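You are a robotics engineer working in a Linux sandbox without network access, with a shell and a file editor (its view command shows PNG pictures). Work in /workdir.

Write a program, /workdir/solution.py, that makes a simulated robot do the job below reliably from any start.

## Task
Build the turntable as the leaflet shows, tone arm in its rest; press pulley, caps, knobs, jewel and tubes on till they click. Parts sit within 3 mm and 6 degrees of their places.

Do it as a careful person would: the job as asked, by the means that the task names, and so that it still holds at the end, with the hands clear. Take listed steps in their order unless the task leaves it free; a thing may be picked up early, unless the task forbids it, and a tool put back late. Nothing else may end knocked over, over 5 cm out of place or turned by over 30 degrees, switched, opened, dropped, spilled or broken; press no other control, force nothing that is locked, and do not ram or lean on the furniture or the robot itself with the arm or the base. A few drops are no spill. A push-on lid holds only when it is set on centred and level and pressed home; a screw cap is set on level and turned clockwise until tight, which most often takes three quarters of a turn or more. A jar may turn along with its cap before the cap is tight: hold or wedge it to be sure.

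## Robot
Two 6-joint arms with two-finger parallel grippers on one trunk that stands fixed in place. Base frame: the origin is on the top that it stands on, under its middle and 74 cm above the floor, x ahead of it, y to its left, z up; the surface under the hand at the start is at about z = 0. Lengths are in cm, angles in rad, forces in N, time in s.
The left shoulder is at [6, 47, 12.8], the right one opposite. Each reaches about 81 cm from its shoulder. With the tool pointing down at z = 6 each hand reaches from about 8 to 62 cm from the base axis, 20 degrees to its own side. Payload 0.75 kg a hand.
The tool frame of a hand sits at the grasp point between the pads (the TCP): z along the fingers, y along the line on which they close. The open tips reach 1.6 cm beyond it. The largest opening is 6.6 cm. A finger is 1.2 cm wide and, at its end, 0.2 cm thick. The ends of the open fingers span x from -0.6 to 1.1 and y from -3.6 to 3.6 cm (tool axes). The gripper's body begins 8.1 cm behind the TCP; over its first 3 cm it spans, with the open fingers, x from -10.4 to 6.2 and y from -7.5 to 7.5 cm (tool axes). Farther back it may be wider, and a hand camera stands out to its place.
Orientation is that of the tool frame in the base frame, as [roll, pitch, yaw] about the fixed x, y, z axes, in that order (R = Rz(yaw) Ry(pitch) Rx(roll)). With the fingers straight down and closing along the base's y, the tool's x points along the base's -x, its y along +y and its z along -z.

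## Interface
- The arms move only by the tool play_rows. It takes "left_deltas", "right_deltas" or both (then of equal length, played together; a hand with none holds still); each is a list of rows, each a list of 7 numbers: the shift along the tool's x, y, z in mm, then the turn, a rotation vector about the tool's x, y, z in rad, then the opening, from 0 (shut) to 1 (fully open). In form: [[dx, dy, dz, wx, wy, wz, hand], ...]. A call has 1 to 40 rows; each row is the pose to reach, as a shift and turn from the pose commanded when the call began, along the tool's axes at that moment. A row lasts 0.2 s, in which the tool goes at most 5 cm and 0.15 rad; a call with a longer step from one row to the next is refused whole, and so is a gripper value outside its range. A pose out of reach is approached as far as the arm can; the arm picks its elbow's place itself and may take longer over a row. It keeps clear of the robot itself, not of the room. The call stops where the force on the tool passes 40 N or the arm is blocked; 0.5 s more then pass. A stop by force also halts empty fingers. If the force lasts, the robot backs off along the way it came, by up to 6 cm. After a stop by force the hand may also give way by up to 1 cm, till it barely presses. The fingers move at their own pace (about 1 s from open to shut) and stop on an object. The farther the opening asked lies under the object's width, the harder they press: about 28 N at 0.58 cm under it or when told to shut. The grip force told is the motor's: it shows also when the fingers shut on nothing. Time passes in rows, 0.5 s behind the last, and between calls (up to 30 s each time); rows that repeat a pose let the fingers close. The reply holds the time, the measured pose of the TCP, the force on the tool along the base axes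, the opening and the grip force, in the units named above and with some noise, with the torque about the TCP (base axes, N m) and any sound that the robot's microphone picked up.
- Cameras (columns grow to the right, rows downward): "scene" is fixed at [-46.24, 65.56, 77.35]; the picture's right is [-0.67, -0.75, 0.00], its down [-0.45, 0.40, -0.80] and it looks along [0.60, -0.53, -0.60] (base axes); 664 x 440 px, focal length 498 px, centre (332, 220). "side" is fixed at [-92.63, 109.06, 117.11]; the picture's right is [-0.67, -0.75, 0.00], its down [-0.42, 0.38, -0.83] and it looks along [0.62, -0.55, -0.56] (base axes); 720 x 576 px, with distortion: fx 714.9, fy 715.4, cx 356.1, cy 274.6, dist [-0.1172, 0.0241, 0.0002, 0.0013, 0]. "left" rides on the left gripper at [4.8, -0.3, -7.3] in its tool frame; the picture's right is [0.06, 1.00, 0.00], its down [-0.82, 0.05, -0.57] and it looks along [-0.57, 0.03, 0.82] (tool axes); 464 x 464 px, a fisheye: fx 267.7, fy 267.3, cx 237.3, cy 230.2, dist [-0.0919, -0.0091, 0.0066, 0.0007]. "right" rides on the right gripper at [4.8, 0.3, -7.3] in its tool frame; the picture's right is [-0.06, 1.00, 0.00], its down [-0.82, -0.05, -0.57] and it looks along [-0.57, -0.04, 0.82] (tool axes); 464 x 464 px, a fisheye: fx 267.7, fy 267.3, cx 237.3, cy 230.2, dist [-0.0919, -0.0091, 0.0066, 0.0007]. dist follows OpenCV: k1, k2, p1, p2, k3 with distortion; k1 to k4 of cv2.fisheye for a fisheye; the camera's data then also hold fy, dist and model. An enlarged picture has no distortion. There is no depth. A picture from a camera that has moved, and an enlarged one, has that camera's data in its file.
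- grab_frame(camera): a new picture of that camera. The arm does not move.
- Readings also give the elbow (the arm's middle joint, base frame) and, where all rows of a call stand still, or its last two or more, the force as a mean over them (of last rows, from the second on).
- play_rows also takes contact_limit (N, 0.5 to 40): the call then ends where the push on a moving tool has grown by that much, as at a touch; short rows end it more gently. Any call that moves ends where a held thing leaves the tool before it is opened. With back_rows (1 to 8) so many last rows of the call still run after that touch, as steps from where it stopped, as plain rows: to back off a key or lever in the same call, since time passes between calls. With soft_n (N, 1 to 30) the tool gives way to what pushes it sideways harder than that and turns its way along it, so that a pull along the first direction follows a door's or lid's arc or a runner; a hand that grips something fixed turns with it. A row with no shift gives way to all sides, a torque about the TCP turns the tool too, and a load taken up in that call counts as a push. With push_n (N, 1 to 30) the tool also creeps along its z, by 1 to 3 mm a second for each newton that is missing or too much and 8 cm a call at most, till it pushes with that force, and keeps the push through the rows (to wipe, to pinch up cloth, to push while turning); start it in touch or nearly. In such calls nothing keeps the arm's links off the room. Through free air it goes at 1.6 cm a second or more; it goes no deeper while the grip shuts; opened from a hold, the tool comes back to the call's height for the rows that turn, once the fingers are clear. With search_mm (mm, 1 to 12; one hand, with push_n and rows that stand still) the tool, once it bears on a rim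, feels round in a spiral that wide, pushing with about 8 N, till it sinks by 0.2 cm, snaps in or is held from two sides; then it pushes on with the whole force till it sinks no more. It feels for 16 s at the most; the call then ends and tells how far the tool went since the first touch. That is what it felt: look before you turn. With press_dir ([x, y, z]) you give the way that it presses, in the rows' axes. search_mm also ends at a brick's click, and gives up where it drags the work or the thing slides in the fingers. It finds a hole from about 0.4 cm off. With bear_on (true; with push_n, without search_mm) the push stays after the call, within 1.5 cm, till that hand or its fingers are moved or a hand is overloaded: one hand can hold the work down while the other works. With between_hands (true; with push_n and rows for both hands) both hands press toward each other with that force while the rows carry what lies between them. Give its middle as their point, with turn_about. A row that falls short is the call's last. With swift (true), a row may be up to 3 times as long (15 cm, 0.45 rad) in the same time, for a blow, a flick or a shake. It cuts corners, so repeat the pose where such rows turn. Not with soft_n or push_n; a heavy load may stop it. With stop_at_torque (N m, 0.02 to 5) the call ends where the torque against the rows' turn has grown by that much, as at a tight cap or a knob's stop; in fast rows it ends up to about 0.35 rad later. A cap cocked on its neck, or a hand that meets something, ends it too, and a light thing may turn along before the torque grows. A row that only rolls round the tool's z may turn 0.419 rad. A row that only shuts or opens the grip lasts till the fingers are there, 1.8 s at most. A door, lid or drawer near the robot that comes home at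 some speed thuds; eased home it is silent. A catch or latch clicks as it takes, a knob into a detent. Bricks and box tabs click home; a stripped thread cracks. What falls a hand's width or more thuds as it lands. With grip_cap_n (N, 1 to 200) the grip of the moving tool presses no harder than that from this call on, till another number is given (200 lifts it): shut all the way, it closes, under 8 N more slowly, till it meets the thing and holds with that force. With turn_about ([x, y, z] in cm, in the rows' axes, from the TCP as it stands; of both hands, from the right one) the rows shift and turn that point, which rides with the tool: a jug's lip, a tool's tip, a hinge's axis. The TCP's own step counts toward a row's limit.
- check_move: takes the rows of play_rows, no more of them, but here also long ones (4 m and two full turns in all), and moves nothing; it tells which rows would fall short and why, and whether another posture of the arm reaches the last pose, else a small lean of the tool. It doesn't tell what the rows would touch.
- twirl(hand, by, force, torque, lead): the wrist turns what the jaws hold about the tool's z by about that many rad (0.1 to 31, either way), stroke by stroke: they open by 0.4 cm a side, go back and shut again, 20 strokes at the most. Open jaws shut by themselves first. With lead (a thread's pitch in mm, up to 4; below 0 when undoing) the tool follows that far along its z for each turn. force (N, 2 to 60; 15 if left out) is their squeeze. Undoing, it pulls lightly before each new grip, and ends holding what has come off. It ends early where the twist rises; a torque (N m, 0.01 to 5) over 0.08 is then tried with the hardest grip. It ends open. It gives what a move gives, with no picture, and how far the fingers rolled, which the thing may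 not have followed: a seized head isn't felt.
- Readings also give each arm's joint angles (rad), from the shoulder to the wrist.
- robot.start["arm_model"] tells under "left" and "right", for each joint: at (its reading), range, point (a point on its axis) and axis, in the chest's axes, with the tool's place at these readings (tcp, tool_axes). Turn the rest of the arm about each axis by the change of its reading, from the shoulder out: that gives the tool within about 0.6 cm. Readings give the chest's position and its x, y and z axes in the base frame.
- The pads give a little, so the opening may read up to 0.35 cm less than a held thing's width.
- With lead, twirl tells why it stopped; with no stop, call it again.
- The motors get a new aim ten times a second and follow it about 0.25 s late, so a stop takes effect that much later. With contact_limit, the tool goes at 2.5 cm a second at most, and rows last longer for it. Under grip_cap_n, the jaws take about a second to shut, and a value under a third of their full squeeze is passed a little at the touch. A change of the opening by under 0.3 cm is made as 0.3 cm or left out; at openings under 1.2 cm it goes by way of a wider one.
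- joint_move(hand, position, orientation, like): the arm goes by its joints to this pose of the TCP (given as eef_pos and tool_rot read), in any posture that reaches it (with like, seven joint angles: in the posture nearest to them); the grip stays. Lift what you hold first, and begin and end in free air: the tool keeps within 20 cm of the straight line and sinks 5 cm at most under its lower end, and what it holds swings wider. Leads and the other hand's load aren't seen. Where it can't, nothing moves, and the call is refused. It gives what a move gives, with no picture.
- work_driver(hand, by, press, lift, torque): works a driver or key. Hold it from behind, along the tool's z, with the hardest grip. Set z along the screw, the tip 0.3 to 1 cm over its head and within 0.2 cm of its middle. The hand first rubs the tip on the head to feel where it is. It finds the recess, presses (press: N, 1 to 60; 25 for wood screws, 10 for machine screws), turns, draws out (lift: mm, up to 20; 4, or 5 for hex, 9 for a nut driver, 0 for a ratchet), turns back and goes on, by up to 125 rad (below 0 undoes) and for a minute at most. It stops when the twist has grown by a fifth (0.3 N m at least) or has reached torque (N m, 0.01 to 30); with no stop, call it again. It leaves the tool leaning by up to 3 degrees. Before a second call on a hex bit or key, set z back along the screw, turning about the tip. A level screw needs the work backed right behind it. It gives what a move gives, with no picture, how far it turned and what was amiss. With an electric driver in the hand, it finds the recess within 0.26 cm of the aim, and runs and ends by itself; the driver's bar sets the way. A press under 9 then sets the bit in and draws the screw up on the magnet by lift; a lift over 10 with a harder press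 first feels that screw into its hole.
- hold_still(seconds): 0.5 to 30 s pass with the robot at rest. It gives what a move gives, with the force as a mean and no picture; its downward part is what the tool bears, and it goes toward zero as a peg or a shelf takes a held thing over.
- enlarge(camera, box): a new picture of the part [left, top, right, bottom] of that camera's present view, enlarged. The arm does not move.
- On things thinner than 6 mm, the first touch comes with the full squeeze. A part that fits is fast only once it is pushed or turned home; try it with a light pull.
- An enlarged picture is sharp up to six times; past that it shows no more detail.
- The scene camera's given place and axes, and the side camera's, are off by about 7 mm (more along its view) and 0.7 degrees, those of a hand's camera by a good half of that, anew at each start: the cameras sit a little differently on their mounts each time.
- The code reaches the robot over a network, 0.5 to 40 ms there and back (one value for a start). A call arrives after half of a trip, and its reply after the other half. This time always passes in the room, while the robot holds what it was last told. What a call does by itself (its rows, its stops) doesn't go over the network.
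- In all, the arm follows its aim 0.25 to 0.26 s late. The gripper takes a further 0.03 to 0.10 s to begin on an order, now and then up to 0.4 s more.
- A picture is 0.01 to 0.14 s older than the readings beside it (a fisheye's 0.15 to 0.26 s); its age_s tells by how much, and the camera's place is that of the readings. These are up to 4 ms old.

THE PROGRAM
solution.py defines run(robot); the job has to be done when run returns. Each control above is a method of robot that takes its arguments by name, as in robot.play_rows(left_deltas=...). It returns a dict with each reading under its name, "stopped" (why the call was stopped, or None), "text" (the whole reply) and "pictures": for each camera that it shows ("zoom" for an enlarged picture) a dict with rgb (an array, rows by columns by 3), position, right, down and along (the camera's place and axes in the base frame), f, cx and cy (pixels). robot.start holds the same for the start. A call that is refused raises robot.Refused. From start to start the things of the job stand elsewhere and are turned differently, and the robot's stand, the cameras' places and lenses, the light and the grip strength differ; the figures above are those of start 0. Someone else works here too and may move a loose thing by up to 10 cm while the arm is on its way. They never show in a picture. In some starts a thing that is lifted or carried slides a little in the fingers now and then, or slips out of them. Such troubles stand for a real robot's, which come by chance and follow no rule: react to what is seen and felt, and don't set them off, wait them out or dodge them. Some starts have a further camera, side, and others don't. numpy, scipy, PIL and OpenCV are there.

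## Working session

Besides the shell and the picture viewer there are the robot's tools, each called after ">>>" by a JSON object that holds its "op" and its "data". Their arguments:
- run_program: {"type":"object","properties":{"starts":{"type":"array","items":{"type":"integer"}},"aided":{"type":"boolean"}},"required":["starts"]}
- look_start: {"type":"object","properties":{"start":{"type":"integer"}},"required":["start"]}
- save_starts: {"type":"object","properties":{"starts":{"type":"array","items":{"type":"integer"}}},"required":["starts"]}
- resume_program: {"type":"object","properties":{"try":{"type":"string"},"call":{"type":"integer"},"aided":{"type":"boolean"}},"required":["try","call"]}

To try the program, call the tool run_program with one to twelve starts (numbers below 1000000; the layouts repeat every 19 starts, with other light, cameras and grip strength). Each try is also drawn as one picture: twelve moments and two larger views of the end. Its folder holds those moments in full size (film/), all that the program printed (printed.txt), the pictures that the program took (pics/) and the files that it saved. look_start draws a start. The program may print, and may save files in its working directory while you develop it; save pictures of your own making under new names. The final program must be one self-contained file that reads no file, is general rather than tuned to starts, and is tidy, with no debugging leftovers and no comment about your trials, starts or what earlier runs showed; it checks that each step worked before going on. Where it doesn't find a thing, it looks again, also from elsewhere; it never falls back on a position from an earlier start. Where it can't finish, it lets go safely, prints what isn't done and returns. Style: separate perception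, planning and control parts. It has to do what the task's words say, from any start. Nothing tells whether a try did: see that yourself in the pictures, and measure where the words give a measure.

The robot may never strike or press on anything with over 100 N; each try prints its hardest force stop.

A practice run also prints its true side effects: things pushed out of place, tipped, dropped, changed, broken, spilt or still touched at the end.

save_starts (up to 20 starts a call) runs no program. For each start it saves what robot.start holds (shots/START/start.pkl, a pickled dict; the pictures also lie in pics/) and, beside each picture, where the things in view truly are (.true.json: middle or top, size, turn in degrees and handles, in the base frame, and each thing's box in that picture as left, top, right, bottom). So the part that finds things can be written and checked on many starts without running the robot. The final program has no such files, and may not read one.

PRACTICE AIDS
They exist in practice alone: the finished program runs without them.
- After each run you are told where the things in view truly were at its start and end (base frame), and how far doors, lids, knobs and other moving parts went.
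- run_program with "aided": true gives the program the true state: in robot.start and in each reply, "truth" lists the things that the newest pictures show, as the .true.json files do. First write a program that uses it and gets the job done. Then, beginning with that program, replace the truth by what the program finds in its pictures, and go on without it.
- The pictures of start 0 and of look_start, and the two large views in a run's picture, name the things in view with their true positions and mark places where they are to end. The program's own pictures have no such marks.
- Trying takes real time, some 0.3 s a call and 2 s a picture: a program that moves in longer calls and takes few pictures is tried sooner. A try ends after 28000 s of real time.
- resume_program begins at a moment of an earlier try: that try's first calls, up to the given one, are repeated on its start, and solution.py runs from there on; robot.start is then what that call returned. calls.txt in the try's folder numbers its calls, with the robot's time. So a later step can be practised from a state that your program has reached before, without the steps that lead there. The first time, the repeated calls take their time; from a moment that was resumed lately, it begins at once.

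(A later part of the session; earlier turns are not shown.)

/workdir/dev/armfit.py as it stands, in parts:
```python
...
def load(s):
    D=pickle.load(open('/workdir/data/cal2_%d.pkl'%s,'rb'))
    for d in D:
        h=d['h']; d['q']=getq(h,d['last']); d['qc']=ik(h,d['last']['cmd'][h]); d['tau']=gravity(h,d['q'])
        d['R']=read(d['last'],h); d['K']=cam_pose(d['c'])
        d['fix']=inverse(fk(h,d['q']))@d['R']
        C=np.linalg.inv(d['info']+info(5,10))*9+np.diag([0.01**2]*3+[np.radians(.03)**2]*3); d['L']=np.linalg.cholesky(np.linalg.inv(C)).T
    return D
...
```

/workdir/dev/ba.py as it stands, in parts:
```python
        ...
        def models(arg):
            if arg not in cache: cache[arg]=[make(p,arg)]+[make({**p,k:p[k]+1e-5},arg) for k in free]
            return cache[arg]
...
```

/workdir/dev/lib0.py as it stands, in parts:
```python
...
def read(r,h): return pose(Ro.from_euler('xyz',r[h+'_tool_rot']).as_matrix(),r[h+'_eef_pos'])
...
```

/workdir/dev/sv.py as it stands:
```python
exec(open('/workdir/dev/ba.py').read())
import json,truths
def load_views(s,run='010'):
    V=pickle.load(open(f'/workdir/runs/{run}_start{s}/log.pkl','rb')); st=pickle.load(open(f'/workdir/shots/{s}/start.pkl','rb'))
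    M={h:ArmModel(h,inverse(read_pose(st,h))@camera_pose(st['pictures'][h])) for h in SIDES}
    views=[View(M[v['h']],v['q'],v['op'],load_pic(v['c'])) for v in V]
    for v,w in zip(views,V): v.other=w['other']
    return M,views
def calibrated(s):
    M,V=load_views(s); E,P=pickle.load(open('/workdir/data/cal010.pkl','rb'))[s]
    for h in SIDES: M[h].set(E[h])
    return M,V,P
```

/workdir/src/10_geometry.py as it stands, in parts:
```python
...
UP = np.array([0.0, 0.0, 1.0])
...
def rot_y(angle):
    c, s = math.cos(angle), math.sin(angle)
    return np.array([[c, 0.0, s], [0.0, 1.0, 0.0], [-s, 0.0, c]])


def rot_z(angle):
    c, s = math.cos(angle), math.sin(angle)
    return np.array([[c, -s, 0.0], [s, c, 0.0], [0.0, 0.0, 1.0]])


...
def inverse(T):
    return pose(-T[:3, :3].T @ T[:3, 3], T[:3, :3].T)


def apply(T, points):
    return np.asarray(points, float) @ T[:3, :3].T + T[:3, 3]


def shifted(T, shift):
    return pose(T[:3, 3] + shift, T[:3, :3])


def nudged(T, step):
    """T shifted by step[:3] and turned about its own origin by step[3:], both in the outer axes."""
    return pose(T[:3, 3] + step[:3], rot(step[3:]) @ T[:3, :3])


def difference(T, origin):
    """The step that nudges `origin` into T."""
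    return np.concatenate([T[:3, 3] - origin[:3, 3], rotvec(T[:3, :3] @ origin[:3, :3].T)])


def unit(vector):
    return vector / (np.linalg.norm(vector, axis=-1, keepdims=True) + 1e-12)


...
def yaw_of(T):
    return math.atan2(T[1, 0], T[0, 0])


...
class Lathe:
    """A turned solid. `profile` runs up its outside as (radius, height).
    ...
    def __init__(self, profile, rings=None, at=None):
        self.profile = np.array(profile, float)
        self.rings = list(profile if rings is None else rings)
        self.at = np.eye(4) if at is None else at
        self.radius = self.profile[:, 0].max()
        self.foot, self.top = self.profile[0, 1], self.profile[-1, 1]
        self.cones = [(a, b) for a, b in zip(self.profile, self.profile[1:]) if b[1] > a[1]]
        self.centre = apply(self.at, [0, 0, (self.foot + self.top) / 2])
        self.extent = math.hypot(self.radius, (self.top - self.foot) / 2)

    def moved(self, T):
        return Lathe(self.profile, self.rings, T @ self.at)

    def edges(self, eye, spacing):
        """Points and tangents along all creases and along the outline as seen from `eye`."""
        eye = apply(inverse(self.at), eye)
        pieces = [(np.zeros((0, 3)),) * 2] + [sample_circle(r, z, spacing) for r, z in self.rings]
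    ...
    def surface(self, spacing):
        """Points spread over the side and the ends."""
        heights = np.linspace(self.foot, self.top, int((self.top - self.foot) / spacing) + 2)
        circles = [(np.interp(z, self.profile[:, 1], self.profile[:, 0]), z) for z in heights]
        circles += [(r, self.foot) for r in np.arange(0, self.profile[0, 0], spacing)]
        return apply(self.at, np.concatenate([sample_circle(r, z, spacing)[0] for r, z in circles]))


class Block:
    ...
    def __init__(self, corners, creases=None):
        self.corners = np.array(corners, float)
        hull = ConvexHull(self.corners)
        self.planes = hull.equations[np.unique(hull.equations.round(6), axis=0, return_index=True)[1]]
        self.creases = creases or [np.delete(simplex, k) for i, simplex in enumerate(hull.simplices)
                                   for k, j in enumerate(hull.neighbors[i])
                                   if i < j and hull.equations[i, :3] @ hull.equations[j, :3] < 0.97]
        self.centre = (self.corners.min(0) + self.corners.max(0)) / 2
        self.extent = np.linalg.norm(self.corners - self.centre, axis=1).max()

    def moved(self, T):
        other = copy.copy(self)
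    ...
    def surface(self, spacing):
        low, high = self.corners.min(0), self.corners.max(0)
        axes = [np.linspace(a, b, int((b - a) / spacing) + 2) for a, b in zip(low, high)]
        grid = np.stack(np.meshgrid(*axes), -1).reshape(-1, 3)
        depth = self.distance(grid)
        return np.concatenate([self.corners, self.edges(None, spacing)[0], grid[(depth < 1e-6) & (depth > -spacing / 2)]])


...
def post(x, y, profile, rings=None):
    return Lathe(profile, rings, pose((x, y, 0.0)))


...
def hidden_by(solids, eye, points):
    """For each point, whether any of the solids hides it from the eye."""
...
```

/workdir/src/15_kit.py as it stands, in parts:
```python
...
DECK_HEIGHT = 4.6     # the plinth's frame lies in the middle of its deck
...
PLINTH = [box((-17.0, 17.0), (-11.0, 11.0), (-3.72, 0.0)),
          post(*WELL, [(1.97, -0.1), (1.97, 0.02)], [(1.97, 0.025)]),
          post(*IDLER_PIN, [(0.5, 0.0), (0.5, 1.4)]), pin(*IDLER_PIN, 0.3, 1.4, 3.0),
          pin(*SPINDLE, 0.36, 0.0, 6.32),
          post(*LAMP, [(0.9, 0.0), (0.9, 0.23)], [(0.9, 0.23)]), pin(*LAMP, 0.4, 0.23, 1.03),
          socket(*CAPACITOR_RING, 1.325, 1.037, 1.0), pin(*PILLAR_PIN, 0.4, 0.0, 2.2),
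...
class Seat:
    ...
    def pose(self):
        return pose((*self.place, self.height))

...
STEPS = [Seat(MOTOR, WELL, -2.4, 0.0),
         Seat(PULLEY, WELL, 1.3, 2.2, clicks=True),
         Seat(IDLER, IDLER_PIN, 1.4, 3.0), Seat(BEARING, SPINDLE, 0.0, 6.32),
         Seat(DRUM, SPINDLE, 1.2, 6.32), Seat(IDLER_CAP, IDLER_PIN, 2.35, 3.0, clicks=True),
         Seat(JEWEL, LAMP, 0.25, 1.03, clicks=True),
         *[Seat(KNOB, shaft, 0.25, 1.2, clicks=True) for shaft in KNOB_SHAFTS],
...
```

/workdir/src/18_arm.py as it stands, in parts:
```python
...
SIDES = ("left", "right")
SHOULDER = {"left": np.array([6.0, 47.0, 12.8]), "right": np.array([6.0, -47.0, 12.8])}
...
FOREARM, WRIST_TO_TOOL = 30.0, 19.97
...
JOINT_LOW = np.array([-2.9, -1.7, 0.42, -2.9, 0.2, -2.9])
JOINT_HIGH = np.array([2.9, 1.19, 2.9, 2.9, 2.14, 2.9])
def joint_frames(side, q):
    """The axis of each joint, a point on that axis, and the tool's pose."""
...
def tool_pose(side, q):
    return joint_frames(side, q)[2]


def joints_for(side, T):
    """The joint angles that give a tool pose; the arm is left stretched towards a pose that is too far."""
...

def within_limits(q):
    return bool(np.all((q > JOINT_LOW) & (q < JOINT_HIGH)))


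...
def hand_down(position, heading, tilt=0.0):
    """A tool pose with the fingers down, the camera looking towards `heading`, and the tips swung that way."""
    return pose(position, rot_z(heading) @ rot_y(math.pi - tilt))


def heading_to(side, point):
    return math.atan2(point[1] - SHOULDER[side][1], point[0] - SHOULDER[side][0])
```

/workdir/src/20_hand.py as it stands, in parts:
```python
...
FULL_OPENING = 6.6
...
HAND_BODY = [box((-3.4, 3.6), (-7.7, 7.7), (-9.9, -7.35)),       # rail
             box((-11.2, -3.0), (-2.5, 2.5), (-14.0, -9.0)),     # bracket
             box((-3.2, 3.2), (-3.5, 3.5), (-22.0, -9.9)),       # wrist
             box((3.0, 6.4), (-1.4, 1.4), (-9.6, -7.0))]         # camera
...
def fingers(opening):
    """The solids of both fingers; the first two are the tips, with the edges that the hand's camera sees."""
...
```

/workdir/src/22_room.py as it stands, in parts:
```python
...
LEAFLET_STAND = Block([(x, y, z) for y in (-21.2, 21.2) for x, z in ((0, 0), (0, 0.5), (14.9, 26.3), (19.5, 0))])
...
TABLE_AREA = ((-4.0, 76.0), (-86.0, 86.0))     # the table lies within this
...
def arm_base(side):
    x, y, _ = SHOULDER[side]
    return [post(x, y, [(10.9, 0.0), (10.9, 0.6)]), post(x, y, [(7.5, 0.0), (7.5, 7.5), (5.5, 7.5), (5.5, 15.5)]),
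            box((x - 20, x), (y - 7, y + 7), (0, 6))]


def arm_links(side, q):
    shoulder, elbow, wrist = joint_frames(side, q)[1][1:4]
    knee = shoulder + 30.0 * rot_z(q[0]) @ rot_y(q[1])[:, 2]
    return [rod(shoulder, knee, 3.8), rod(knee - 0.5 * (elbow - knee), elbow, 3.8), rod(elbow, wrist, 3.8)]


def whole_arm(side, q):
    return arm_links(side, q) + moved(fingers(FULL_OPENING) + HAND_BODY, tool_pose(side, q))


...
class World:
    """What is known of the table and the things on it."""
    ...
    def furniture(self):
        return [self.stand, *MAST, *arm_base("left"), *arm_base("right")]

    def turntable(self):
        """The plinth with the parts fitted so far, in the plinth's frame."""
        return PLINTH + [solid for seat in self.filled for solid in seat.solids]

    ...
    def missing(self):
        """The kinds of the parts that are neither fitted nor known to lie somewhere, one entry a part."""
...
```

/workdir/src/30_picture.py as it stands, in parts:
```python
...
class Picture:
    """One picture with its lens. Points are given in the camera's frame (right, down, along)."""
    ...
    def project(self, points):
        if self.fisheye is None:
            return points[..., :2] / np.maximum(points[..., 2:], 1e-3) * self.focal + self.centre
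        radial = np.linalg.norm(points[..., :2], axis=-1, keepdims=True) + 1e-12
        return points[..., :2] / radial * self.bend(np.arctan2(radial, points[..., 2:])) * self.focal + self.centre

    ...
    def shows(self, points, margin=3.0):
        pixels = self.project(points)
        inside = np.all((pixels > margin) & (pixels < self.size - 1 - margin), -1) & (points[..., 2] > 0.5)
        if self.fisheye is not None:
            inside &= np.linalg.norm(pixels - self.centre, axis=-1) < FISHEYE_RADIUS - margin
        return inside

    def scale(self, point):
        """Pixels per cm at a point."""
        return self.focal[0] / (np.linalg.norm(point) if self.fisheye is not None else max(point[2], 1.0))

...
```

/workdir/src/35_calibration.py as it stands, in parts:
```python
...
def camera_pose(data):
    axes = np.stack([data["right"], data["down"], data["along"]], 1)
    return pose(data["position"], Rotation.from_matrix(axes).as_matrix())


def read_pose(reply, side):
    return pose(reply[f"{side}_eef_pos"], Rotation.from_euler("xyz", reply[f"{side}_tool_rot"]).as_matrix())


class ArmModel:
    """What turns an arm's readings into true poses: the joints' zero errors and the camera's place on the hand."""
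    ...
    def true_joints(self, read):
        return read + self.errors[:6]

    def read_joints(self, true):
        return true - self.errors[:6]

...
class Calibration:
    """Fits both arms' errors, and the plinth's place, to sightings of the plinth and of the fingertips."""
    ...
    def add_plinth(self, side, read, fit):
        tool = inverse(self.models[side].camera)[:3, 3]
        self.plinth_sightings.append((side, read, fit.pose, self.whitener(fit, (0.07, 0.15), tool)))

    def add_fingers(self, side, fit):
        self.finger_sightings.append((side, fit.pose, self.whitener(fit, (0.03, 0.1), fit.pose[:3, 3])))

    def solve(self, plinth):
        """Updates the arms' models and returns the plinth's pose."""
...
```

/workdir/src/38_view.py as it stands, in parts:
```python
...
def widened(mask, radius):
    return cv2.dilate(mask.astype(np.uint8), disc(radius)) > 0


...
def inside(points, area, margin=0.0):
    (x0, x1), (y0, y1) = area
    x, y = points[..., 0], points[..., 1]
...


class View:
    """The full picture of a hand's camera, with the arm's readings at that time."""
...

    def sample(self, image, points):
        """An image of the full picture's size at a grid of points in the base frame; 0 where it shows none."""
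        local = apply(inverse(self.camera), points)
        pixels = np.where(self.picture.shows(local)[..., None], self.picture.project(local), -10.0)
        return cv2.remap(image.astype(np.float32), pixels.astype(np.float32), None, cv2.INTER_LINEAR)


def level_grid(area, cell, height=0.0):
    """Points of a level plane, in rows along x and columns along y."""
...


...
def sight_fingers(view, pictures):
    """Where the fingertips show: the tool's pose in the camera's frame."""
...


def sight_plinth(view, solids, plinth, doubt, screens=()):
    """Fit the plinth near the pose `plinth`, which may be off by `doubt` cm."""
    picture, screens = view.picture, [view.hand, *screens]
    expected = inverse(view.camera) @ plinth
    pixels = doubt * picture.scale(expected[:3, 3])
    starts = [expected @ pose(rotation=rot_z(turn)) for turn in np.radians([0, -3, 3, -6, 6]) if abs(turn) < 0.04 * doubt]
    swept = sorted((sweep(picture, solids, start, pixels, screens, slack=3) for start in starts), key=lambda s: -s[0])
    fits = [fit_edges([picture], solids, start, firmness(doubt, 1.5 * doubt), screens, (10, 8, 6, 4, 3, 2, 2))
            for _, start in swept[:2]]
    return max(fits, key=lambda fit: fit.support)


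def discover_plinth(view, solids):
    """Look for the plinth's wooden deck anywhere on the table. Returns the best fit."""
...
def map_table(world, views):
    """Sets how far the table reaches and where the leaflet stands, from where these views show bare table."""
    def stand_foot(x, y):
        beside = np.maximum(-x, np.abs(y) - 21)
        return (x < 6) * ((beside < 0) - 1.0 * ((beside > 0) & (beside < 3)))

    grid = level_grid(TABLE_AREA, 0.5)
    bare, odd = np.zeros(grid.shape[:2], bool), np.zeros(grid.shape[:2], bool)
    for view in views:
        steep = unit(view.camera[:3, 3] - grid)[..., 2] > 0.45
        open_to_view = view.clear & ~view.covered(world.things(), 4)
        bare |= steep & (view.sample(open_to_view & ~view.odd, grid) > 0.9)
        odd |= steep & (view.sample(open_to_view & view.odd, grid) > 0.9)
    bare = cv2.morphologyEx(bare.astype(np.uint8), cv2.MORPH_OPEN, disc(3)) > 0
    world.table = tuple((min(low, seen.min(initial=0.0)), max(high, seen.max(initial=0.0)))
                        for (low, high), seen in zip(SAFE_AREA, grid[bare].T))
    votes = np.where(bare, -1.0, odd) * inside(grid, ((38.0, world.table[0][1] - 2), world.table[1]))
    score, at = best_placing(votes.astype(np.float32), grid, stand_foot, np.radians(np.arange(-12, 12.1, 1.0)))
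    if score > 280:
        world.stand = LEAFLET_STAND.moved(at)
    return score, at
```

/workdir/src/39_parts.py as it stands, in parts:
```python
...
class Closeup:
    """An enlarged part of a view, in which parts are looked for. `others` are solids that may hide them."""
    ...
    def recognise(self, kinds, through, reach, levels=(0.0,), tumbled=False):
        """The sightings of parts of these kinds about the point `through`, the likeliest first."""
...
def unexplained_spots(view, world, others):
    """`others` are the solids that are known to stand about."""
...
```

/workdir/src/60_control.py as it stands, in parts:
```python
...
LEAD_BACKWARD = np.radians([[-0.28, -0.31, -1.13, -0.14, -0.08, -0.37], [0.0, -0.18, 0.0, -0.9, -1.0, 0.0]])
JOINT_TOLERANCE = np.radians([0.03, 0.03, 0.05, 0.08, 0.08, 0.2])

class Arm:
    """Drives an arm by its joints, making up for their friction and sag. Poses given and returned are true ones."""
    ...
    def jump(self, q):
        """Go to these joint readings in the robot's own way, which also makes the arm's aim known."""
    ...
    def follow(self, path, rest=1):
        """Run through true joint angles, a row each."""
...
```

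View /tmp/a.png

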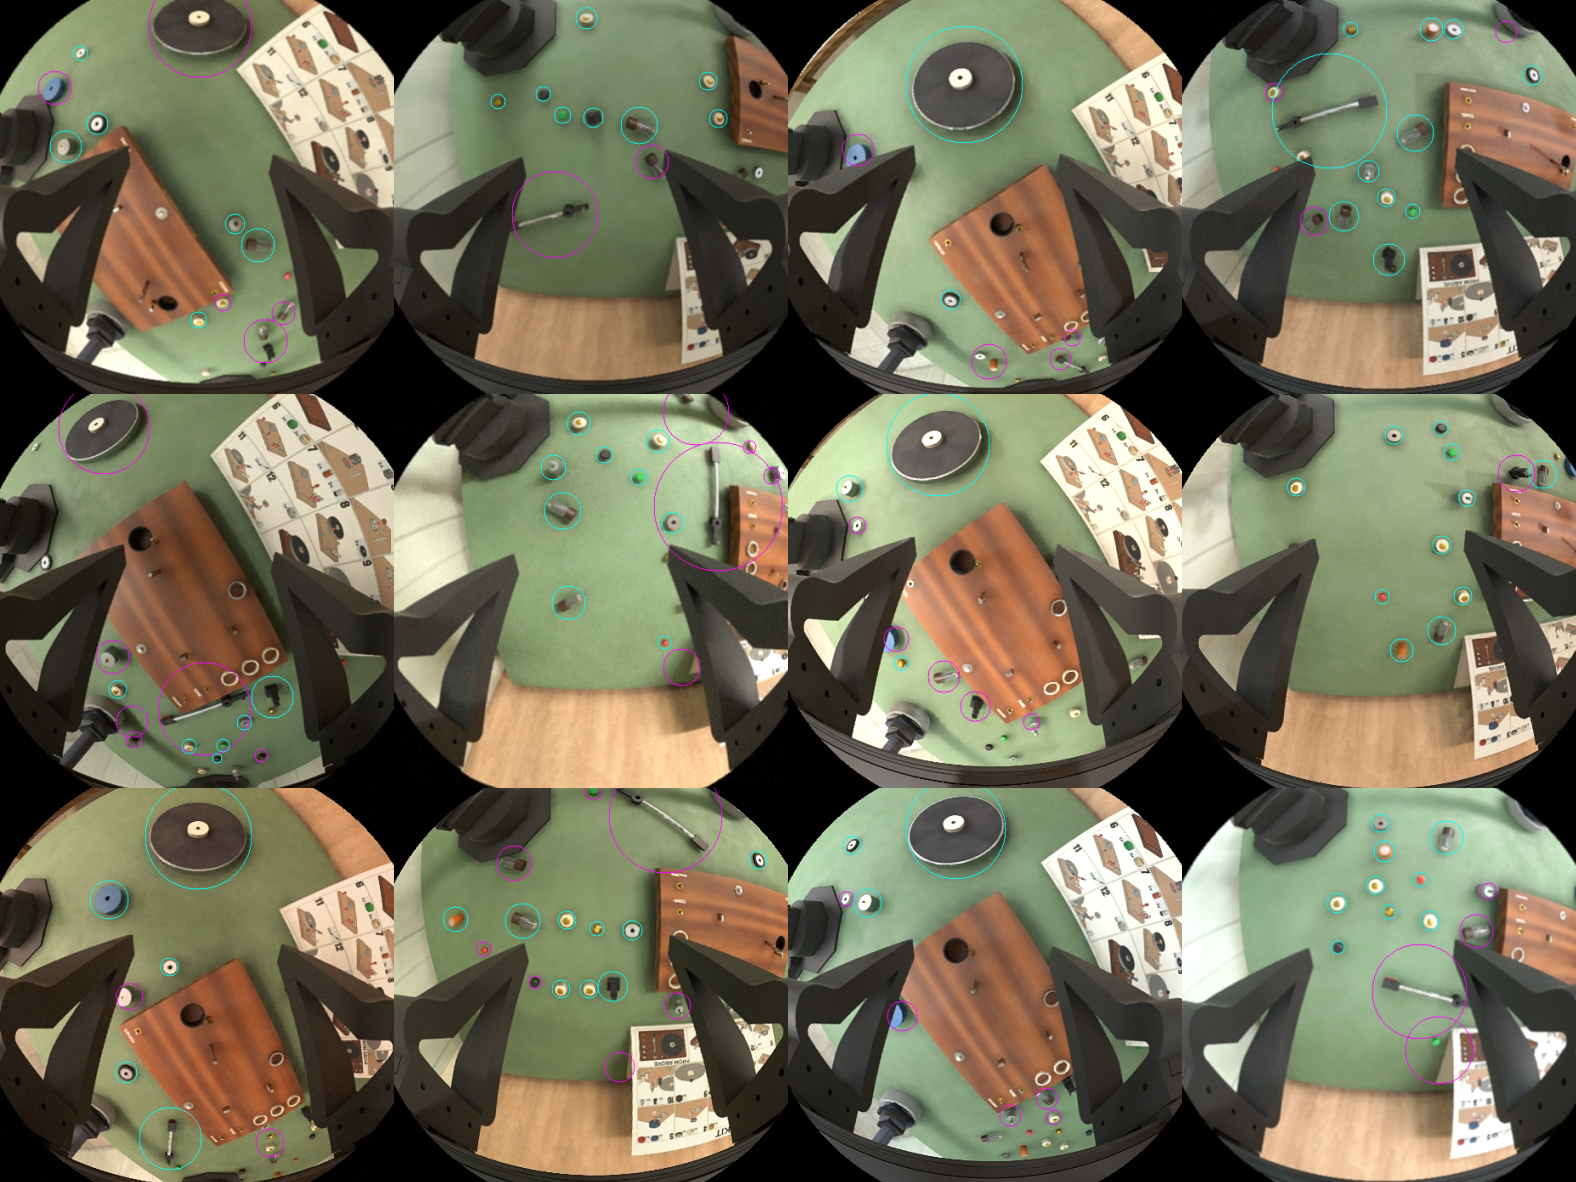

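```bash
cd /workdir; python3 - <<'E'
p='/workdir/src/38_view.py'; s=open(p).read()
s=s.replace('''        world.stand = LEAFLET_STAND.moved(at)
    return score, at
''','''        world.stand = LEAFLET_STAND.moved(at)
''')
open(p,'w').write(s)
p='/workdir/src/10_geometry.py'; s=open(p).read()
s=s.replace('''        self.extent = math.hypot(self.radius, (self.top - self.foot) / 2)

    def moved(self, T):
        return Lathe(self.profile, self.rings, T @ self.at)
''','''        self.extent = math.hypot(self.radius, (self.top - self.foot) / 2)
        self.slim = self.radius < 3.0

    def moved(self, T):
        other = copy.copy(self)
        other.at, other.centre = T @ self.at, apply(T, self.centre)
        return other
''')
s=s.replace('''        self.extent = np.linalg.norm(self.corners - self.centre, axis=1).max()
''','''        self.extent = np.linalg.norm(self.corners - self.centre, axis=1).max()
        self.slim = self.extent < 4.0
''')
open(p,'w').write(s)
p='/workdir/src/22_room.py'; s=open(p).read()
s=s.replace('''    return [post(x, y, [(10.9, 0.0), (10.9, 0.6)]), post(x, y, [(7.5, 0.0), (7.5, 7.5), (5.5, 7.5), (5.5, 15.5)]),
            box((x - 20, x), (y - 7, y + 7), (0, 6))]
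''','''    return [post(x, y, [(7.5, 0.0), (7.5, 7.5), (5.5, 7.5), (5.5, 15.5)]), box((x - 20, x), (y - 7, y + 7), (0, 6))]


BASE_PLATES = [post(x, y, [(10.9, -1.0), (10.9, 0.6)]) for x, y, _ in SHOULDER.values()]
''')
open(p,'w').write(s)
E
cat > src/50_routes.py <<'E'
# =============================================================================
# Planning: clearance, routes and viewpoints
# =============================================================================

CRUISE_GAP = 2.0      # kept from everything between two places
LONGEST_REACH = 59.6  # from the shoulder to the wrist


class Hull:
    """What moves with the tool, in its frame: the fingers, the hand's body and any load."""

    BODY_POINTS = np.concatenate([solid.surface(1.5) for solid in HAND_BODY])

    def __init__(self, opening, load=()):
        self.near = fingers(round(opening, 1)) + list(load)
        self.points = np.concatenate([self.BODY_POINTS] + [solid.surface(0.6) for solid in self.near])


def nearest(solids, points, most):
    """The least distance of the points from the solids, if that is less than `most`."""
    for solid in solids:
        close = points[((points - solid.centre) ** 2).sum(1) < (solid.extent + max(most, 0.0)) ** 2]
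        if len(close):
            most = min(most, solid.distance(close).min())
    return most


class Obstacles:
    """All that one arm must keep clear of. Gaps are counted from the nearest that is safe for each kind of thing."""

    FOOTING = 0.3     # the fingertips may come this much nearer to what they reach down to

    def __init__(self, side, world, other_arm, without=None):
        things = world.things(without)
        self.side, self.table = side, world.table
        self.points = np.concatenate([np.zeros((0, 3))] + [solid.surface(0.3) for solid in things if solid.slim])
        self.broad = moved([solid for solid in things if not solid.slim] + BASE_PLATES, pose(-self.FOOTING * UP))
        self.furniture = world.furniture() + other_arm

    def from_walls(self, points):
        (_, back), (right, left) = self.table
        return min(back - points[:, 0].max(), left - points[:, 1].max(), points[:, 1].min() - right)

    def gap(self, q, hull, most=CRUISE_GAP):
        """The clearance of the arm at these joint angles, up to `most`."""
        _, joints, T = joint_frames(self.side, q)
        hand = apply(T, hull.points)
        knee = SHOULDER[self.side] + 30.0 * rot_z(q[0]) @ rot_y(q[1])[:, 2]
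        links = np.array([knee, *np.linspace(joints[2], joints[3], 6)])
        most = min(most, hand[:, 2].min() + self.FOOTING, self.from_walls(hand) - 1.0, self.from_walls(links) - 2.5)
        most = nearest(self.furniture, hand, most + 0.8) - 0.8
        most = nearest(self.furniture + self.broad, links, most + 4.0) - 4.0
        most = nearest(self.broad, hand, most)
        points = apply(inverse(T), self.points[np.abs(self.points - T[:3, 3]).max(1) < 24])
        most = nearest(hull.near, points, most)
        return nearest(HAND_BODY, points, most + 0.5) - 0.5


def straight(side, start, end, step=1.0):
    """Joint angles along a straight move of the tool, without its start."""
    whole = difference(end, start)
    count = max(1, math.ceil(np.linalg.norm(whole[:3]) / step), math.ceil(np.linalg.norm(whole[3:]) / 0.05))
    return [joints_for(side, nudged(start, whole * k / count)) for k in range(1, count + 1)]


def raised(side, T, height, widest=math.inf):
    """T brought up to this height, and drawn in as far as the arm's length or `widest` asks."""
    T = shifted(T, UP * max(height - T[2, 3], 0.0))
    wrist = T[:3, 3] - WRIST_TO_TOOL * T[:3, 2] - SHOULDER[side]
    out = math.hypot(wrist[0], wrist[1])
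    allowed = min(out, widest, math.sqrt(max(LONGEST_REACH ** 2 - wrist[2] ** 2, 1.0)))
    return shifted(T, wrist * [1, 1, 0] * (allowed / out - 1))


def route(obstacles, start, goal, hull):
    """Joint angles from `start` straight up, across at the least height that is clear, and straight down to `goal`."""
    side = obstacles.side
    ends = tool_pose(side, start), tool_pose(side, goal)
    lowest, highest = sorted(T[2, 3] for T in ends)
    options = [(height, widest) for widest in (math.inf, 42.0, 30.0) for height in np.arange(lowest, 36.0, 2.0)]
    options.sort(key=lambda option: option[0] + max(60.0 - option[1], 0.0) / 3)
    best = (-math.inf, None)
    for height, widest in options:
        rises = [[q] + straight(side, T, raised(side, T, height)) for q, T in zip((start, goal), ends)]
        turns = [joints_for(side, raised(side, T, height, widest)) for T in ends]
        corners = [rises[0][-1], *turns, rises[1][-1]]
        across = [q for a, b in zip(corners, corners[1:]) for q in swing(side, a, b)]
        if not all(within_limits(q, 0.1) for q in turns):
            continue
        least = CRUISE_GAP
        for q in across[::-2] + [corners[0]]:
            least = obstacles.gap(q, hull, least)
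            if least <= best[0]:
                break
        else:
            best = least, rises[0] + across + rises[1][::-1]
            if least > CRUISE_GAP - 1e-6:
                break
    return best[1] if best[0] > 0.2 else None


def swing(side, start, end):
    """Joint angles from `start` (left out) to `end`, all joints moving evenly."""
    count = math.ceil(np.abs((end - start) * [40, 40, 30, 14, 14, 8]).max() + 1e-9)
    return list(np.linspace(start, end, count + 1)[1:])


def paced(side, path, speed=3.6):
    """The path in rows of at most `speed` cm that start and end gently."""
    poses = [tool_pose(side, q) for q in path]
    steps = [difference(b, a) for a, b in zip(poses, poses[1:])]
    along = np.cumsum([0.0] + [max(np.linalg.norm(step[:3]), 31 * np.linalg.norm(step[3:])) for step in steps])
    first, last, step = [0.0], [along[-1]], speed / 8
    while last[-1] - first[-1] > 2 * step:
        last.append(last[-1] - step)
        first.append(first[-1] + step)
        step = min(step * 1.8, speed)
    if last[-1] - first[-1] > step:
        first.append((first[-1] + last[-1]) / 2)
    return list(np.stack([np.interp(first[1:] + last[::-1], along, angles) for angles in np.transpose(path)], 1))


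def parking(side):
    heading = -0.15 if side == "left" else 0.15
    return joints_for(side, hand_down(SHOULDER[side] * [1, 1, 0] + rot_z(heading) @ [25.0, 0.0, 27.0], heading))


def viewpoints(obstacles, camera, target, distances, leans=(-0.25, 0.0, 0.2, 0.4, 0.6), rolls=(0, 90, -90, 160, -160)):
    """Joint angles at which the hand's camera has `target` in the clear part of its picture, with lean and roll."""
    side, hull = obstacles.side, Hull(FULL_OPENING)
    for distance, lean, roll in itertools.product(distances, leans, rolls):
        turn = hand_down(target, heading_to(side, target), lean)[:3, :3] @ rot_z(math.radians(roll))
        q = joints_for(side, pose(target - turn @ (camera[:3, 3] + distance * unit(np.array([-0.15, 0.0, 1.0]))), turn))
        if within_limits(q) and q[2] < 2.55 and obstacles.gap(q, hull) > CRUISE_GAP - 1e-6:
            yield q, lean, roll


class Coverage:
    """How badly each place on the table still needs to be looked at."""

    def __init__(self, world, about=None):
        self.world = world
        self.cells = level_grid(((2.0, 72.0), TABLE_AREA[1]), 2.0, 1.0)
        if about is None:
            self.need = np.where(inside(self.cells, ((0.0, 62.0), (-66.0, 72.0))), 1.0, 0.1)
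        else:
            self.need = 0.003 + np.exp(-((self.cells - about)[..., :2] ** 2).sum(-1) / 300)
        self.tried = []

    def open_need(self):
        flat = self.cells.reshape(-1, 3)
        taken = np.min([solid.distance(flat - 0.7 * UP) for solid in self.world.furniture() + BASE_PLATES
                        + self.world.things()], 0) < 0.0
        return self.need * ~taken.reshape(self.need.shape) * inside(self.cells, self.world.table, 3.0)

    def quality(self, view, q, solids):
        """How well each cell would show to the camera of `view` at these joint angles, 0 to 1."""
        camera = tool_pose(view.side, q) @ view.model.camera
        to_eye = camera[:3, 3] - self.cells
        worth = np.clip(4 * unit(to_eye)[..., 2] - 2.3, 0, 1) * np.clip((66 - np.linalg.norm(to_eye, axis=-1)) / 15, 0, 1)
        worth *= view.sample(~widened(~view.clear, 12), self.cells, camera) * view.picture.shows(
            apply(inverse(camera), self.cells), 14.0)
        worth[worth > 0] *= ~hidden_by(solids, camera[:3, 3], self.cells[worth > 0] - 0.9 * UP)
        return worth

    def best_view(self, views, obstacles, scenery):
        """The arm and joint angles for the next look. The arguments hold, by arm, any view of its camera,
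        its obstacles and the solids that may stand in its camera's way."""
        need = self.open_need()
        target = self.cells[np.unravel_index(np.argmax(cv2.GaussianBlur(need, (0, 0), 3)), need.shape)]
        options = []
        for side in SIDES:
            for q, _, _ in viewpoints(obstacles[side], views[side].model.camera, target, (40.0, 28.0)):
                seen_before = sum(side == other and np.abs(q - past).max() < 0.3 for other, past in self.tried)
                options.append(((need * self.quality(views[side], q, scenery[side])).sum() / 4 ** seen_before, side, q))
        self.need *= 1 - 0.3 * np.exp(-((self.cells - target) ** 2).sum(-1) / 100)
        return max(options, key=lambda option: option[0])[1:] if options else None

    def strike(self, view, solids, unknown):
        """Takes off what the view has shown, but for the places of the spots that are still unknown."""
        q = view.model.true_joints(view.read)
        self.tried.append((view.side, q))
        self.need *= 1 - 0.97 * self.quality(view, q, solids)
        for spot in unknown:
            close = np.linalg.norm(self.cells - spot.point, axis=-1) < 3.0
            self.need[close] = np.maximum(self.need[close], 3.0 / len(self.tried))


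E
python3 - <<'E'
p='/workdir/src/18_arm.py'; s=open(p).read()
s=s.replace('''def within_limits(q):
    return bool(np.all((q > JOINT_LOW) & (q < JOINT_HIGH)))''','''def within_limits(q, slack=0.0):
    return bool(np.all((q > JOINT_LOW - slack) & (q < JOINT_HIGH + slack)))''')
open(p,'w').write(s)
p='/workdir/src/38_view.py'; s=open(p).read()
s=s.replace('''    def sample(self, image, points):
        """An image of the full picture's size at a grid of points in the base frame; 0 where it shows none."""
        local = apply(inverse(self.camera), points)''','''    def sample(self, image, points, camera=None):
        """An image of the full picture's size at a grid of points in the base frame; 0 where it shows none."""
        local = apply(inverse(self.camera if camera is None else camera), points)''')
open(p,'w').write(s)
p='/workdir/src/60_control.py'; s=open(p).read()
s=s.replace("JOINT_TOLERANCE = np.radians([0.03, 0.03, 0.05, 0.08, 0.08, 0.2])","JOINT_TOLERANCE = np.radians([0.05, 0.05, 0.07, 0.1, 0.1, 0.25])")
open(p,'w').write(s)
E
cat > src/65_rig.py <<'E'
class Trouble(Exception):
    """Something did not go as planned."""


class Rig:
    """Both arms with their cameras. One arm works at a time, while the other is parked."""

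    def __init__(self, robot, world):
        self.robot, self.world = robot, world
        start = robot.start
        self.models = {side: ArmModel(side, inverse(read_pose(start, side)) @ camera_pose(start["pictures"][side]))
                       for side in SIDES}
        self.arms = {side: Arm(robot, side, self.models[side]) for side in SIDES}
        self.working = None

    def begin(self):
        for side in sorted(SIDES, key=lambda side: -abs(self.arms[side].pose[1, 3])):
            self.arms[side].jump(parking(side))

    def other_arm(self, side):
        other = SIDES[side == "left"]
        return whole_arm(other, parking(other))

    def obstacles(self, side, without=None):
        return Obstacles(side, self.world, self.other_arm(side), without)

    def scenery(self, side, without=None):
        """The known solids that may stand in the way of this arm's camera."""
        return self.world.furniture() + BASE_PLATES + self.world.things(without) + self.other_arm(side)

    def use(self, side):
        """Parks the other arm, if need be, and returns this one."""
        if self.working not in (None, side):
            self.travel(self.working, parking(self.working))
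        self.working = side
        return self.arms[side]

    def travel(self, side, goal, load=(), without=None, jaws=None):
        arm = self.use(side)
        path = route(self.obstacles(side, without), arm.joints, goal, Hull(arm.opening, load))
        if path is None:
            raise Trouble(f"no clear way for the {side} arm")
        arm.follow(paced(side, path), rest=2)

    def look(self, side):
        arm = self.arms[side]
        picture = Picture(self.robot.grab_frame(camera=side)["pictures"][side])
        return View(arm.model, arm.read, arm.opening, picture)

    def zoom(self, view, point, radius):
        """An enlarged picture of a ball about a point of the base frame. The arm must not have moved since the view."""
        local = apply(inverse(view.camera), point)
        size = view.picture.size[0]
        half = np.clip(1.1 * radius * view.picture.scale(local), size / 12, size / 2)
        middle = np.clip(view.picture.project(local), half, size - half)
        box = np.round([*(middle - half), *(middle + half)]).astype(int).tolist()
        return Picture(self.robot.enlarge(camera=view.side, box=box)["pictures"]["zoom"])


E
cat > src/70_scout.py <<'E'
# =============================================================================
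# Control: looking round
# =============================================================================

SURE = 0.6      # the score from which a sighting is believed


def believable(fit):
    return fit.support > 0.4 and fit.count > 150


class Scout:
    """Moves the cameras about to find the plinth, calibrate the arms and find the parts."""

    def __init__(self, rig):
        self.rig, self.world = rig, rig.world
        self.calibration = Calibration(rig.models)
        self.last_view = {}

    def look_from(self, side, q):
        self.rig.arms[side].jaws = 1.0
        self.rig.travel(side, q)
        view = self.last_view[side] = self.rig.look(side)
        return view

    def find_plinth(self):
        """Looks over the middle of the table till the plinth shows. Returns that view and the fit."""
        for (x, y), side in itertools.product(((27, 0), (24, 12), (24, -12), (38, 0), (30, 25), (30, -25)), SIDES):
            options = viewpoints(self.rig.obstacles(side), self.rig.models[side].camera, np.array([x, y, DECK_HEIGHT]),
                                 (40.0,), (0.4, 0.6, 0.2, 0.8), (0,))
            for q, _, _ in itertools.islice(options, 1):
                view = self.look_from(side, q)
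                fit = discover_plinth(view, self.world.turntable())
                if believable(fit):
                    self.world.plinth = on_table(view.camera @ fit.pose)
                    return view, fit
        raise Trouble("the plinth is not to be found")

    def calibrate(self):
        """Looks at the plinth in several postures of each arm, and maps the table from the same views."""
        view, fit = self.find_plinth()
        views = [view]
        self.learn(view, fit)
        for side in sorted(SIDES, key=lambda side: side != view.side):
            good = 0
            for q in self.postures_to_calibrate(side):
                view = self.look_from(side, q)
                views.append(view)
                if not good:
                    self.calibration.add_fingers(side, sight_fingers(view, [view.picture]))
                fit = sight_plinth(view, PLINTH, self.world.plinth, 2.0 if good > 1 else 6.0)
                if believable(fit):
                    self.learn(view, fit)
                    good += 1
                if good == 5:
                    break
            if good < 3:
                raise Trouble(f"the {side} camera does not make out the plinth")
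        map_table(self.world, views)
        return views

    def learn(self, view, fit):
        self.calibration.add_plinth(view.side, view.read, fit)
        self.world.plinth = self.calibration.solve(self.world.plinth)

    def postures_to_calibrate(self, side):
        """Yields joint angles that show the plinth, each as unlike those before as can be."""
        options = [q for q, _, _ in viewpoints(self.rig.obstacles(side), self.rig.models[side].camera,
                                               self.world.plinth[:3, 3], (26.0, 36.0), (0.0, 0.2, 0.4, 0.6, 0.8),
                                               (0, 75, -75, 150, -150))]
        taken = []
        for _ in range(min(9, len(options))):
            taken.append(max(options, key=lambda q: min([np.linalg.norm((q - past) * [2, 2, 2, 1, 2, 0.6]) for past in taken]
                                                        or [-abs(q[5]) - q[1]])))
            yield taken[-1]

    def search(self, wanted, about=None, views=()):
        """Looks over the table, first near the point `about`, till no part of the wanted kinds is missing."""
        rig, coverage, views = self.rig, Coverage(self.world, about), list(views)
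        for _ in range(24):
            if not set(wanted) & set(self.world.missing()):
                return True
            choice = coverage.best_view(self.last_view, {side: rig.obstacles(side) for side in SIDES},
                                        {side: rig.scenery(side) for side in SIDES})
            if choice is not None:
                view = self.look_from(*choice)
                unknown = self.examine(view)
                coverage.strike(view, self.in_view(view), unknown)
                if views:
                    views.append(view)
                    map_table(self.world, views)
        return not set(wanted) & set(self.world.missing())

    def in_view(self, view, without=None):
        return self.rig.scenery(view.side, without) + arm_links(view.side, view.model.true_joints(view.read))[:2]

    def examine(self, view):
        """Enlarges what the view shows besides the known things. Returns the spots that remain unknown."""
        unknown = []
        while True:
            spots = [spot for spot in unexplained_spots(view, self.world, self.in_view(view))
                     if all(np.linalg.norm(spot.point - other.point) > 1.0 for other in unknown)]
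            worthwhile = [spot for spot in spots if unit(view.camera[:3, 3] - spot.point)[2] > 0.72]
            if not worthwhile or not self.world.missing():
                return unknown + spots
            spot = min(worthwhile, key=lambda spot: (not spot.whole, np.linalg.norm(spot.point - view.camera[:3, 3])))
            if not self.identify(view, spot):
                unknown.append(spot)

    def identify(self, view, spot):
        closeup = Closeup(view, self.rig.zoom(view, spot.point, spot.radius + 2.5), self.in_view(view))
        kinds = [kind for kind in KINDS if kind.extent < 2.2 * spot.radius + (1.0 if spot.whole else 2.5)]
        sightings = closeup.recognise(kinds, spot.point, min(spot.radius + 1.0, 5.0))
        if sightings and sightings[0].score > SURE and sightings[0].part.kind in self.world.missing():
            self.world.loose.append(sightings[0].part)
            return True
        return False


E
python3 - <<'E'
p='/workdir/src/15_kit.py'; s=open(p).read()
s=s.rstrip('\n')+'\nKINDS = list(dict.fromkeys(seat.kind for seat in STEPS))\n\n\n'
open(p,'w').write(s)
p='/workdir/src/38_view.py'; s=open(p).read()
s=s.replace('def sight_plinth(','''def on_table(plinth):
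    """A sighted pose of the plinth, set level on the table."""
    return pose((*plinth[:2, 3], DECK_HEIGHT), rot_z(yaw_of(plinth)))


def sight_plinth(''')
open(p,'w').write(s)
E
cat > dev/hooks.py <<'E'
# ---- development hooks (never in the final program)
import pickle, time, traceback
LOG=[]
def pack(c):
    c=dict(c); c['png']=cv2.imencode('.png',np.asarray(c.pop('rgb'))[...,::-1])[1]; return c
_pinit=Picture.__init__
def _pinit2(self,data): _pinit(self,data); self.data=data
Picture.__init__=_pinit2
def vdump(view):
    if not hasattr(view,'dump'): view.dump=dict(h=view.side,q=view.read,op=view.opening,c=pack(view.picture.data),nominal=view.model.nominal_camera)
    return dict(view=view.dump,errors=view.model.errors.copy())
def wdump(w): return dict(plinth=w.plinth,stand=w.stand.corners,table=w.table,loose=[(p.kind.name,p.pose) for p in w.loose],filled=[STEPS.index(s) for s in w.filled])
def save(): pickle.dump(LOG,open('log.pkl','wb'))
E
cat > exp/e7.py <<'E'
_rec=Closeup.recognise
def rec(self,kinds,through,reach,**k):
    t=time.time(); r=_rec(self,kinds,through,reach,**k)
    LOG.append(dict(what='rec',**vdump(self.view),zoom=pack(self.picture.data),through=through,reach=reach,kinds=[k.name for k in kinds],world=wdump(W),
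        out=[(s.part.kind.name,s.part.pose,s.edges,s.colours,s.ground) for s in r],t=time.time()-t))
    for s in r: s.colours=0.7
    r.sort(key=lambda s:-s.score)
    return r
Closeup.recognise=rec
def run(robot):
    global W
    t0=time.time(); W=World(); rig=Rig(robot,W); sc=Scout(rig)
    try:
        rig.begin(); views=sc.calibrate(); t1=time.time()
        for v in views: LOG.append(dict(what='cal',**vdump(v),world=wdump(W)))
        n=[0]; ex=sc.examine
        def examine(view):
            n[0]+=1; LOG.append(dict(what='survey',**vdump(view),world=wdump(W)))
            if n[0]>12: raise Trouble('enough')
            return ex(view)
        sc.examine=examine
        sc.search(KINDS,views=views)
    except Exception as e: print(traceback.format_exc()[-400:] if not isinstance(e,Trouble) else e)
    LOG.append(dict(what='end',world=wdump(W))); save()
    print('cal',len(views),round(t1-t0),'s; survey',n,sum(l['what']=='rec' for l in LOG),round(time.time()-t1),'s; missing',[k.name for k in W.missing()])
E
dev/build.sh dev/hooks.py exp/e7.py
cat > /tmp/t.py <<'E'
exec(open('/workdir/dev/sv.py').read())
import time
M,V,P=calibrated(3); W=World(); W.plinth=P
for side in SIDES:
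    o=SIDES[side=='left']; t=time.time(); O=Obstacles(side,W,whole_arm(o,parking(o))); H=Hull(6.6); print(len(H.points),time.time()-t)
    t=time.time(); print(O.gap(parking(side),H),time.time()-t,np.degrees(parking(side)))
    t=time.time(); L=list(viewpoints(O,M[side].camera,P[:3,3],(26,36),(0.0, 0.2, 0.4, 0.6, 0.8),(0, 75, -75, 150, -150))); print(len(L),[(l,r) for _,l,r in L],time.time()-t)
    for q,_,_ in L[::4]:
        t=time.time(); r=route(O,parking(side),q,H); p=paced(side,r); T=[tool_pose(side,x) for x in [r[0]]+p]; d=np.array([difference(b,a) for a,b in zip(T,T[1:])])
        print(len(r),len(p),np.linalg.norm(d[:,:3],axis=1).max().round(2),np.linalg.norm(d[:,3:],axis=1).max().round(3),round(time.time()-t,2))
map_table(W,[V[i] for i in (0,1,2,3,8,9,10,11)])
C=Coverage(W); sc={h:W.furniture()+W.things()+whole_arm(SIDES[h=='left'],parking(SIDES[h=='left'])) for h in SIDES}
O={h:Obstacles(h,W,whole_arm(SIDES[h=='left'],parking(SIDES[h=='left']))) for h in SIDES}; VV={'left':V[0],'right':V[8]}
for k in range(12):
    t=time.time(); h,q=C.best_view(VV,O,sc); v=VV[h]; v.read=v.model.read_joints(q); C.strike(v,sc[h],[]); print(h,tool_pose(h,q)[:3,3].round(),np.degrees(q).round(),C.open_need().sum().round(),round(time.time()-t,1))
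E
python3 /tmp/t.py
```

```text
1608 0.006931304931640625
2.0 0.001397848129272461 [ -8.594 -20.139 102.566  -0.     97.573   0.   ]
20 [(0.0, 0), (0.0, 75), (0.0, -75), (0.0, 150), (0.0, -150), (0.2, 0), (0.2, 75), (0.2, -75), (0.2, 150), (0.2, -150), (0.0, 0), (0.0, 75), (0.0, -75), (0.0, 150), (0.0, -150), (0.2, 0), (0.2, 75), (0.2, -75), (0.2, 150), (0.2, -150)] 0.0657193660736084
39 15 3.6 0.099 0.03
39 21 2.26 0.116 0.03
40 35 1.1 0.116 0.03
40 15 3.6 0.058 0.03
38 24 1.61 0.116 0.02
1608 0.005654335021972656
2.0 0.0011417865753173828 [  8.594 -20.139 102.566   0.     97.573  -0.   ]
25 [(0.4, 0), (0.4, 75), (0.4, -75), (0.4, 150), (0.4, -150), (0.6, 0), (0.6, 75), (0.6, -75), (0.6, 150), (0.6, -150), (0.8, 0), (0.8, 75), (0.8, -75), (0.8, 150), (0.8, -150), (0.4, 0), (0.4, 75), (0.4, -75), (0.4, 150), (0.4, -150), (0.6, 0), (0.6, 75), (0.6, -75), (0.6, 150), (0.6, -150)] 0.04534649848937988
48 21 3.6 0.085 0.03
49 37 2.12 0.116 0.04
48 21 3.6 0.116 0.03
49 26 2.82 0.116 0.03
49 20 3.6 0.039 0.03
48 18 3.6 0.113 0.03
48 37 1.77 0.116 0.03
right [ 31. -30.  33.] [ 34. -15.  87.  -0.  97. 162.] 1093.0 0.1
left [17. 29. 31.] [ -59.  -41.  111.    1.   87. -162.] 781.0 0.3
left [35. 51. 31.] [   8.  -26.  102.    1.   81. -161.] 470.0 0.2
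right [27. -2. 32.] [  65.   15.   56.   -0.   86. -160.] 326.0 0.3
left [29. 22. 33.] [-48.  -9.  81.  -0.  97. 161.] 279.0 0.3
right [24. -4. 32.] [ 67.   8.  66.  -1.  83. 161.] 247.0 0.3
left [18. 35. 29.] [-43. -57. 126.  -2.  77. 163.] 221.0 0.3
right [25. -7. 31.] [65.  2. 75.  0. 80. -1.] 205.0 0.3Traceback (most recent call last):
  File "/tmp/t.py", line 15, in <module>
    t=time.time(); h,q=C.best_view(VV,O,sc); v=VV[h]; v.read=v.model.read_joints(q); C.strike(v,sc[h],[]); print(h,tool_pose(h,q)[:3,3].round(),np.degrees(q).round(),C.open_need().sum().round(),round(time.time()-t,1))
                   ^^^
TypeError: cannot unpack non-iterable NoneType object
```

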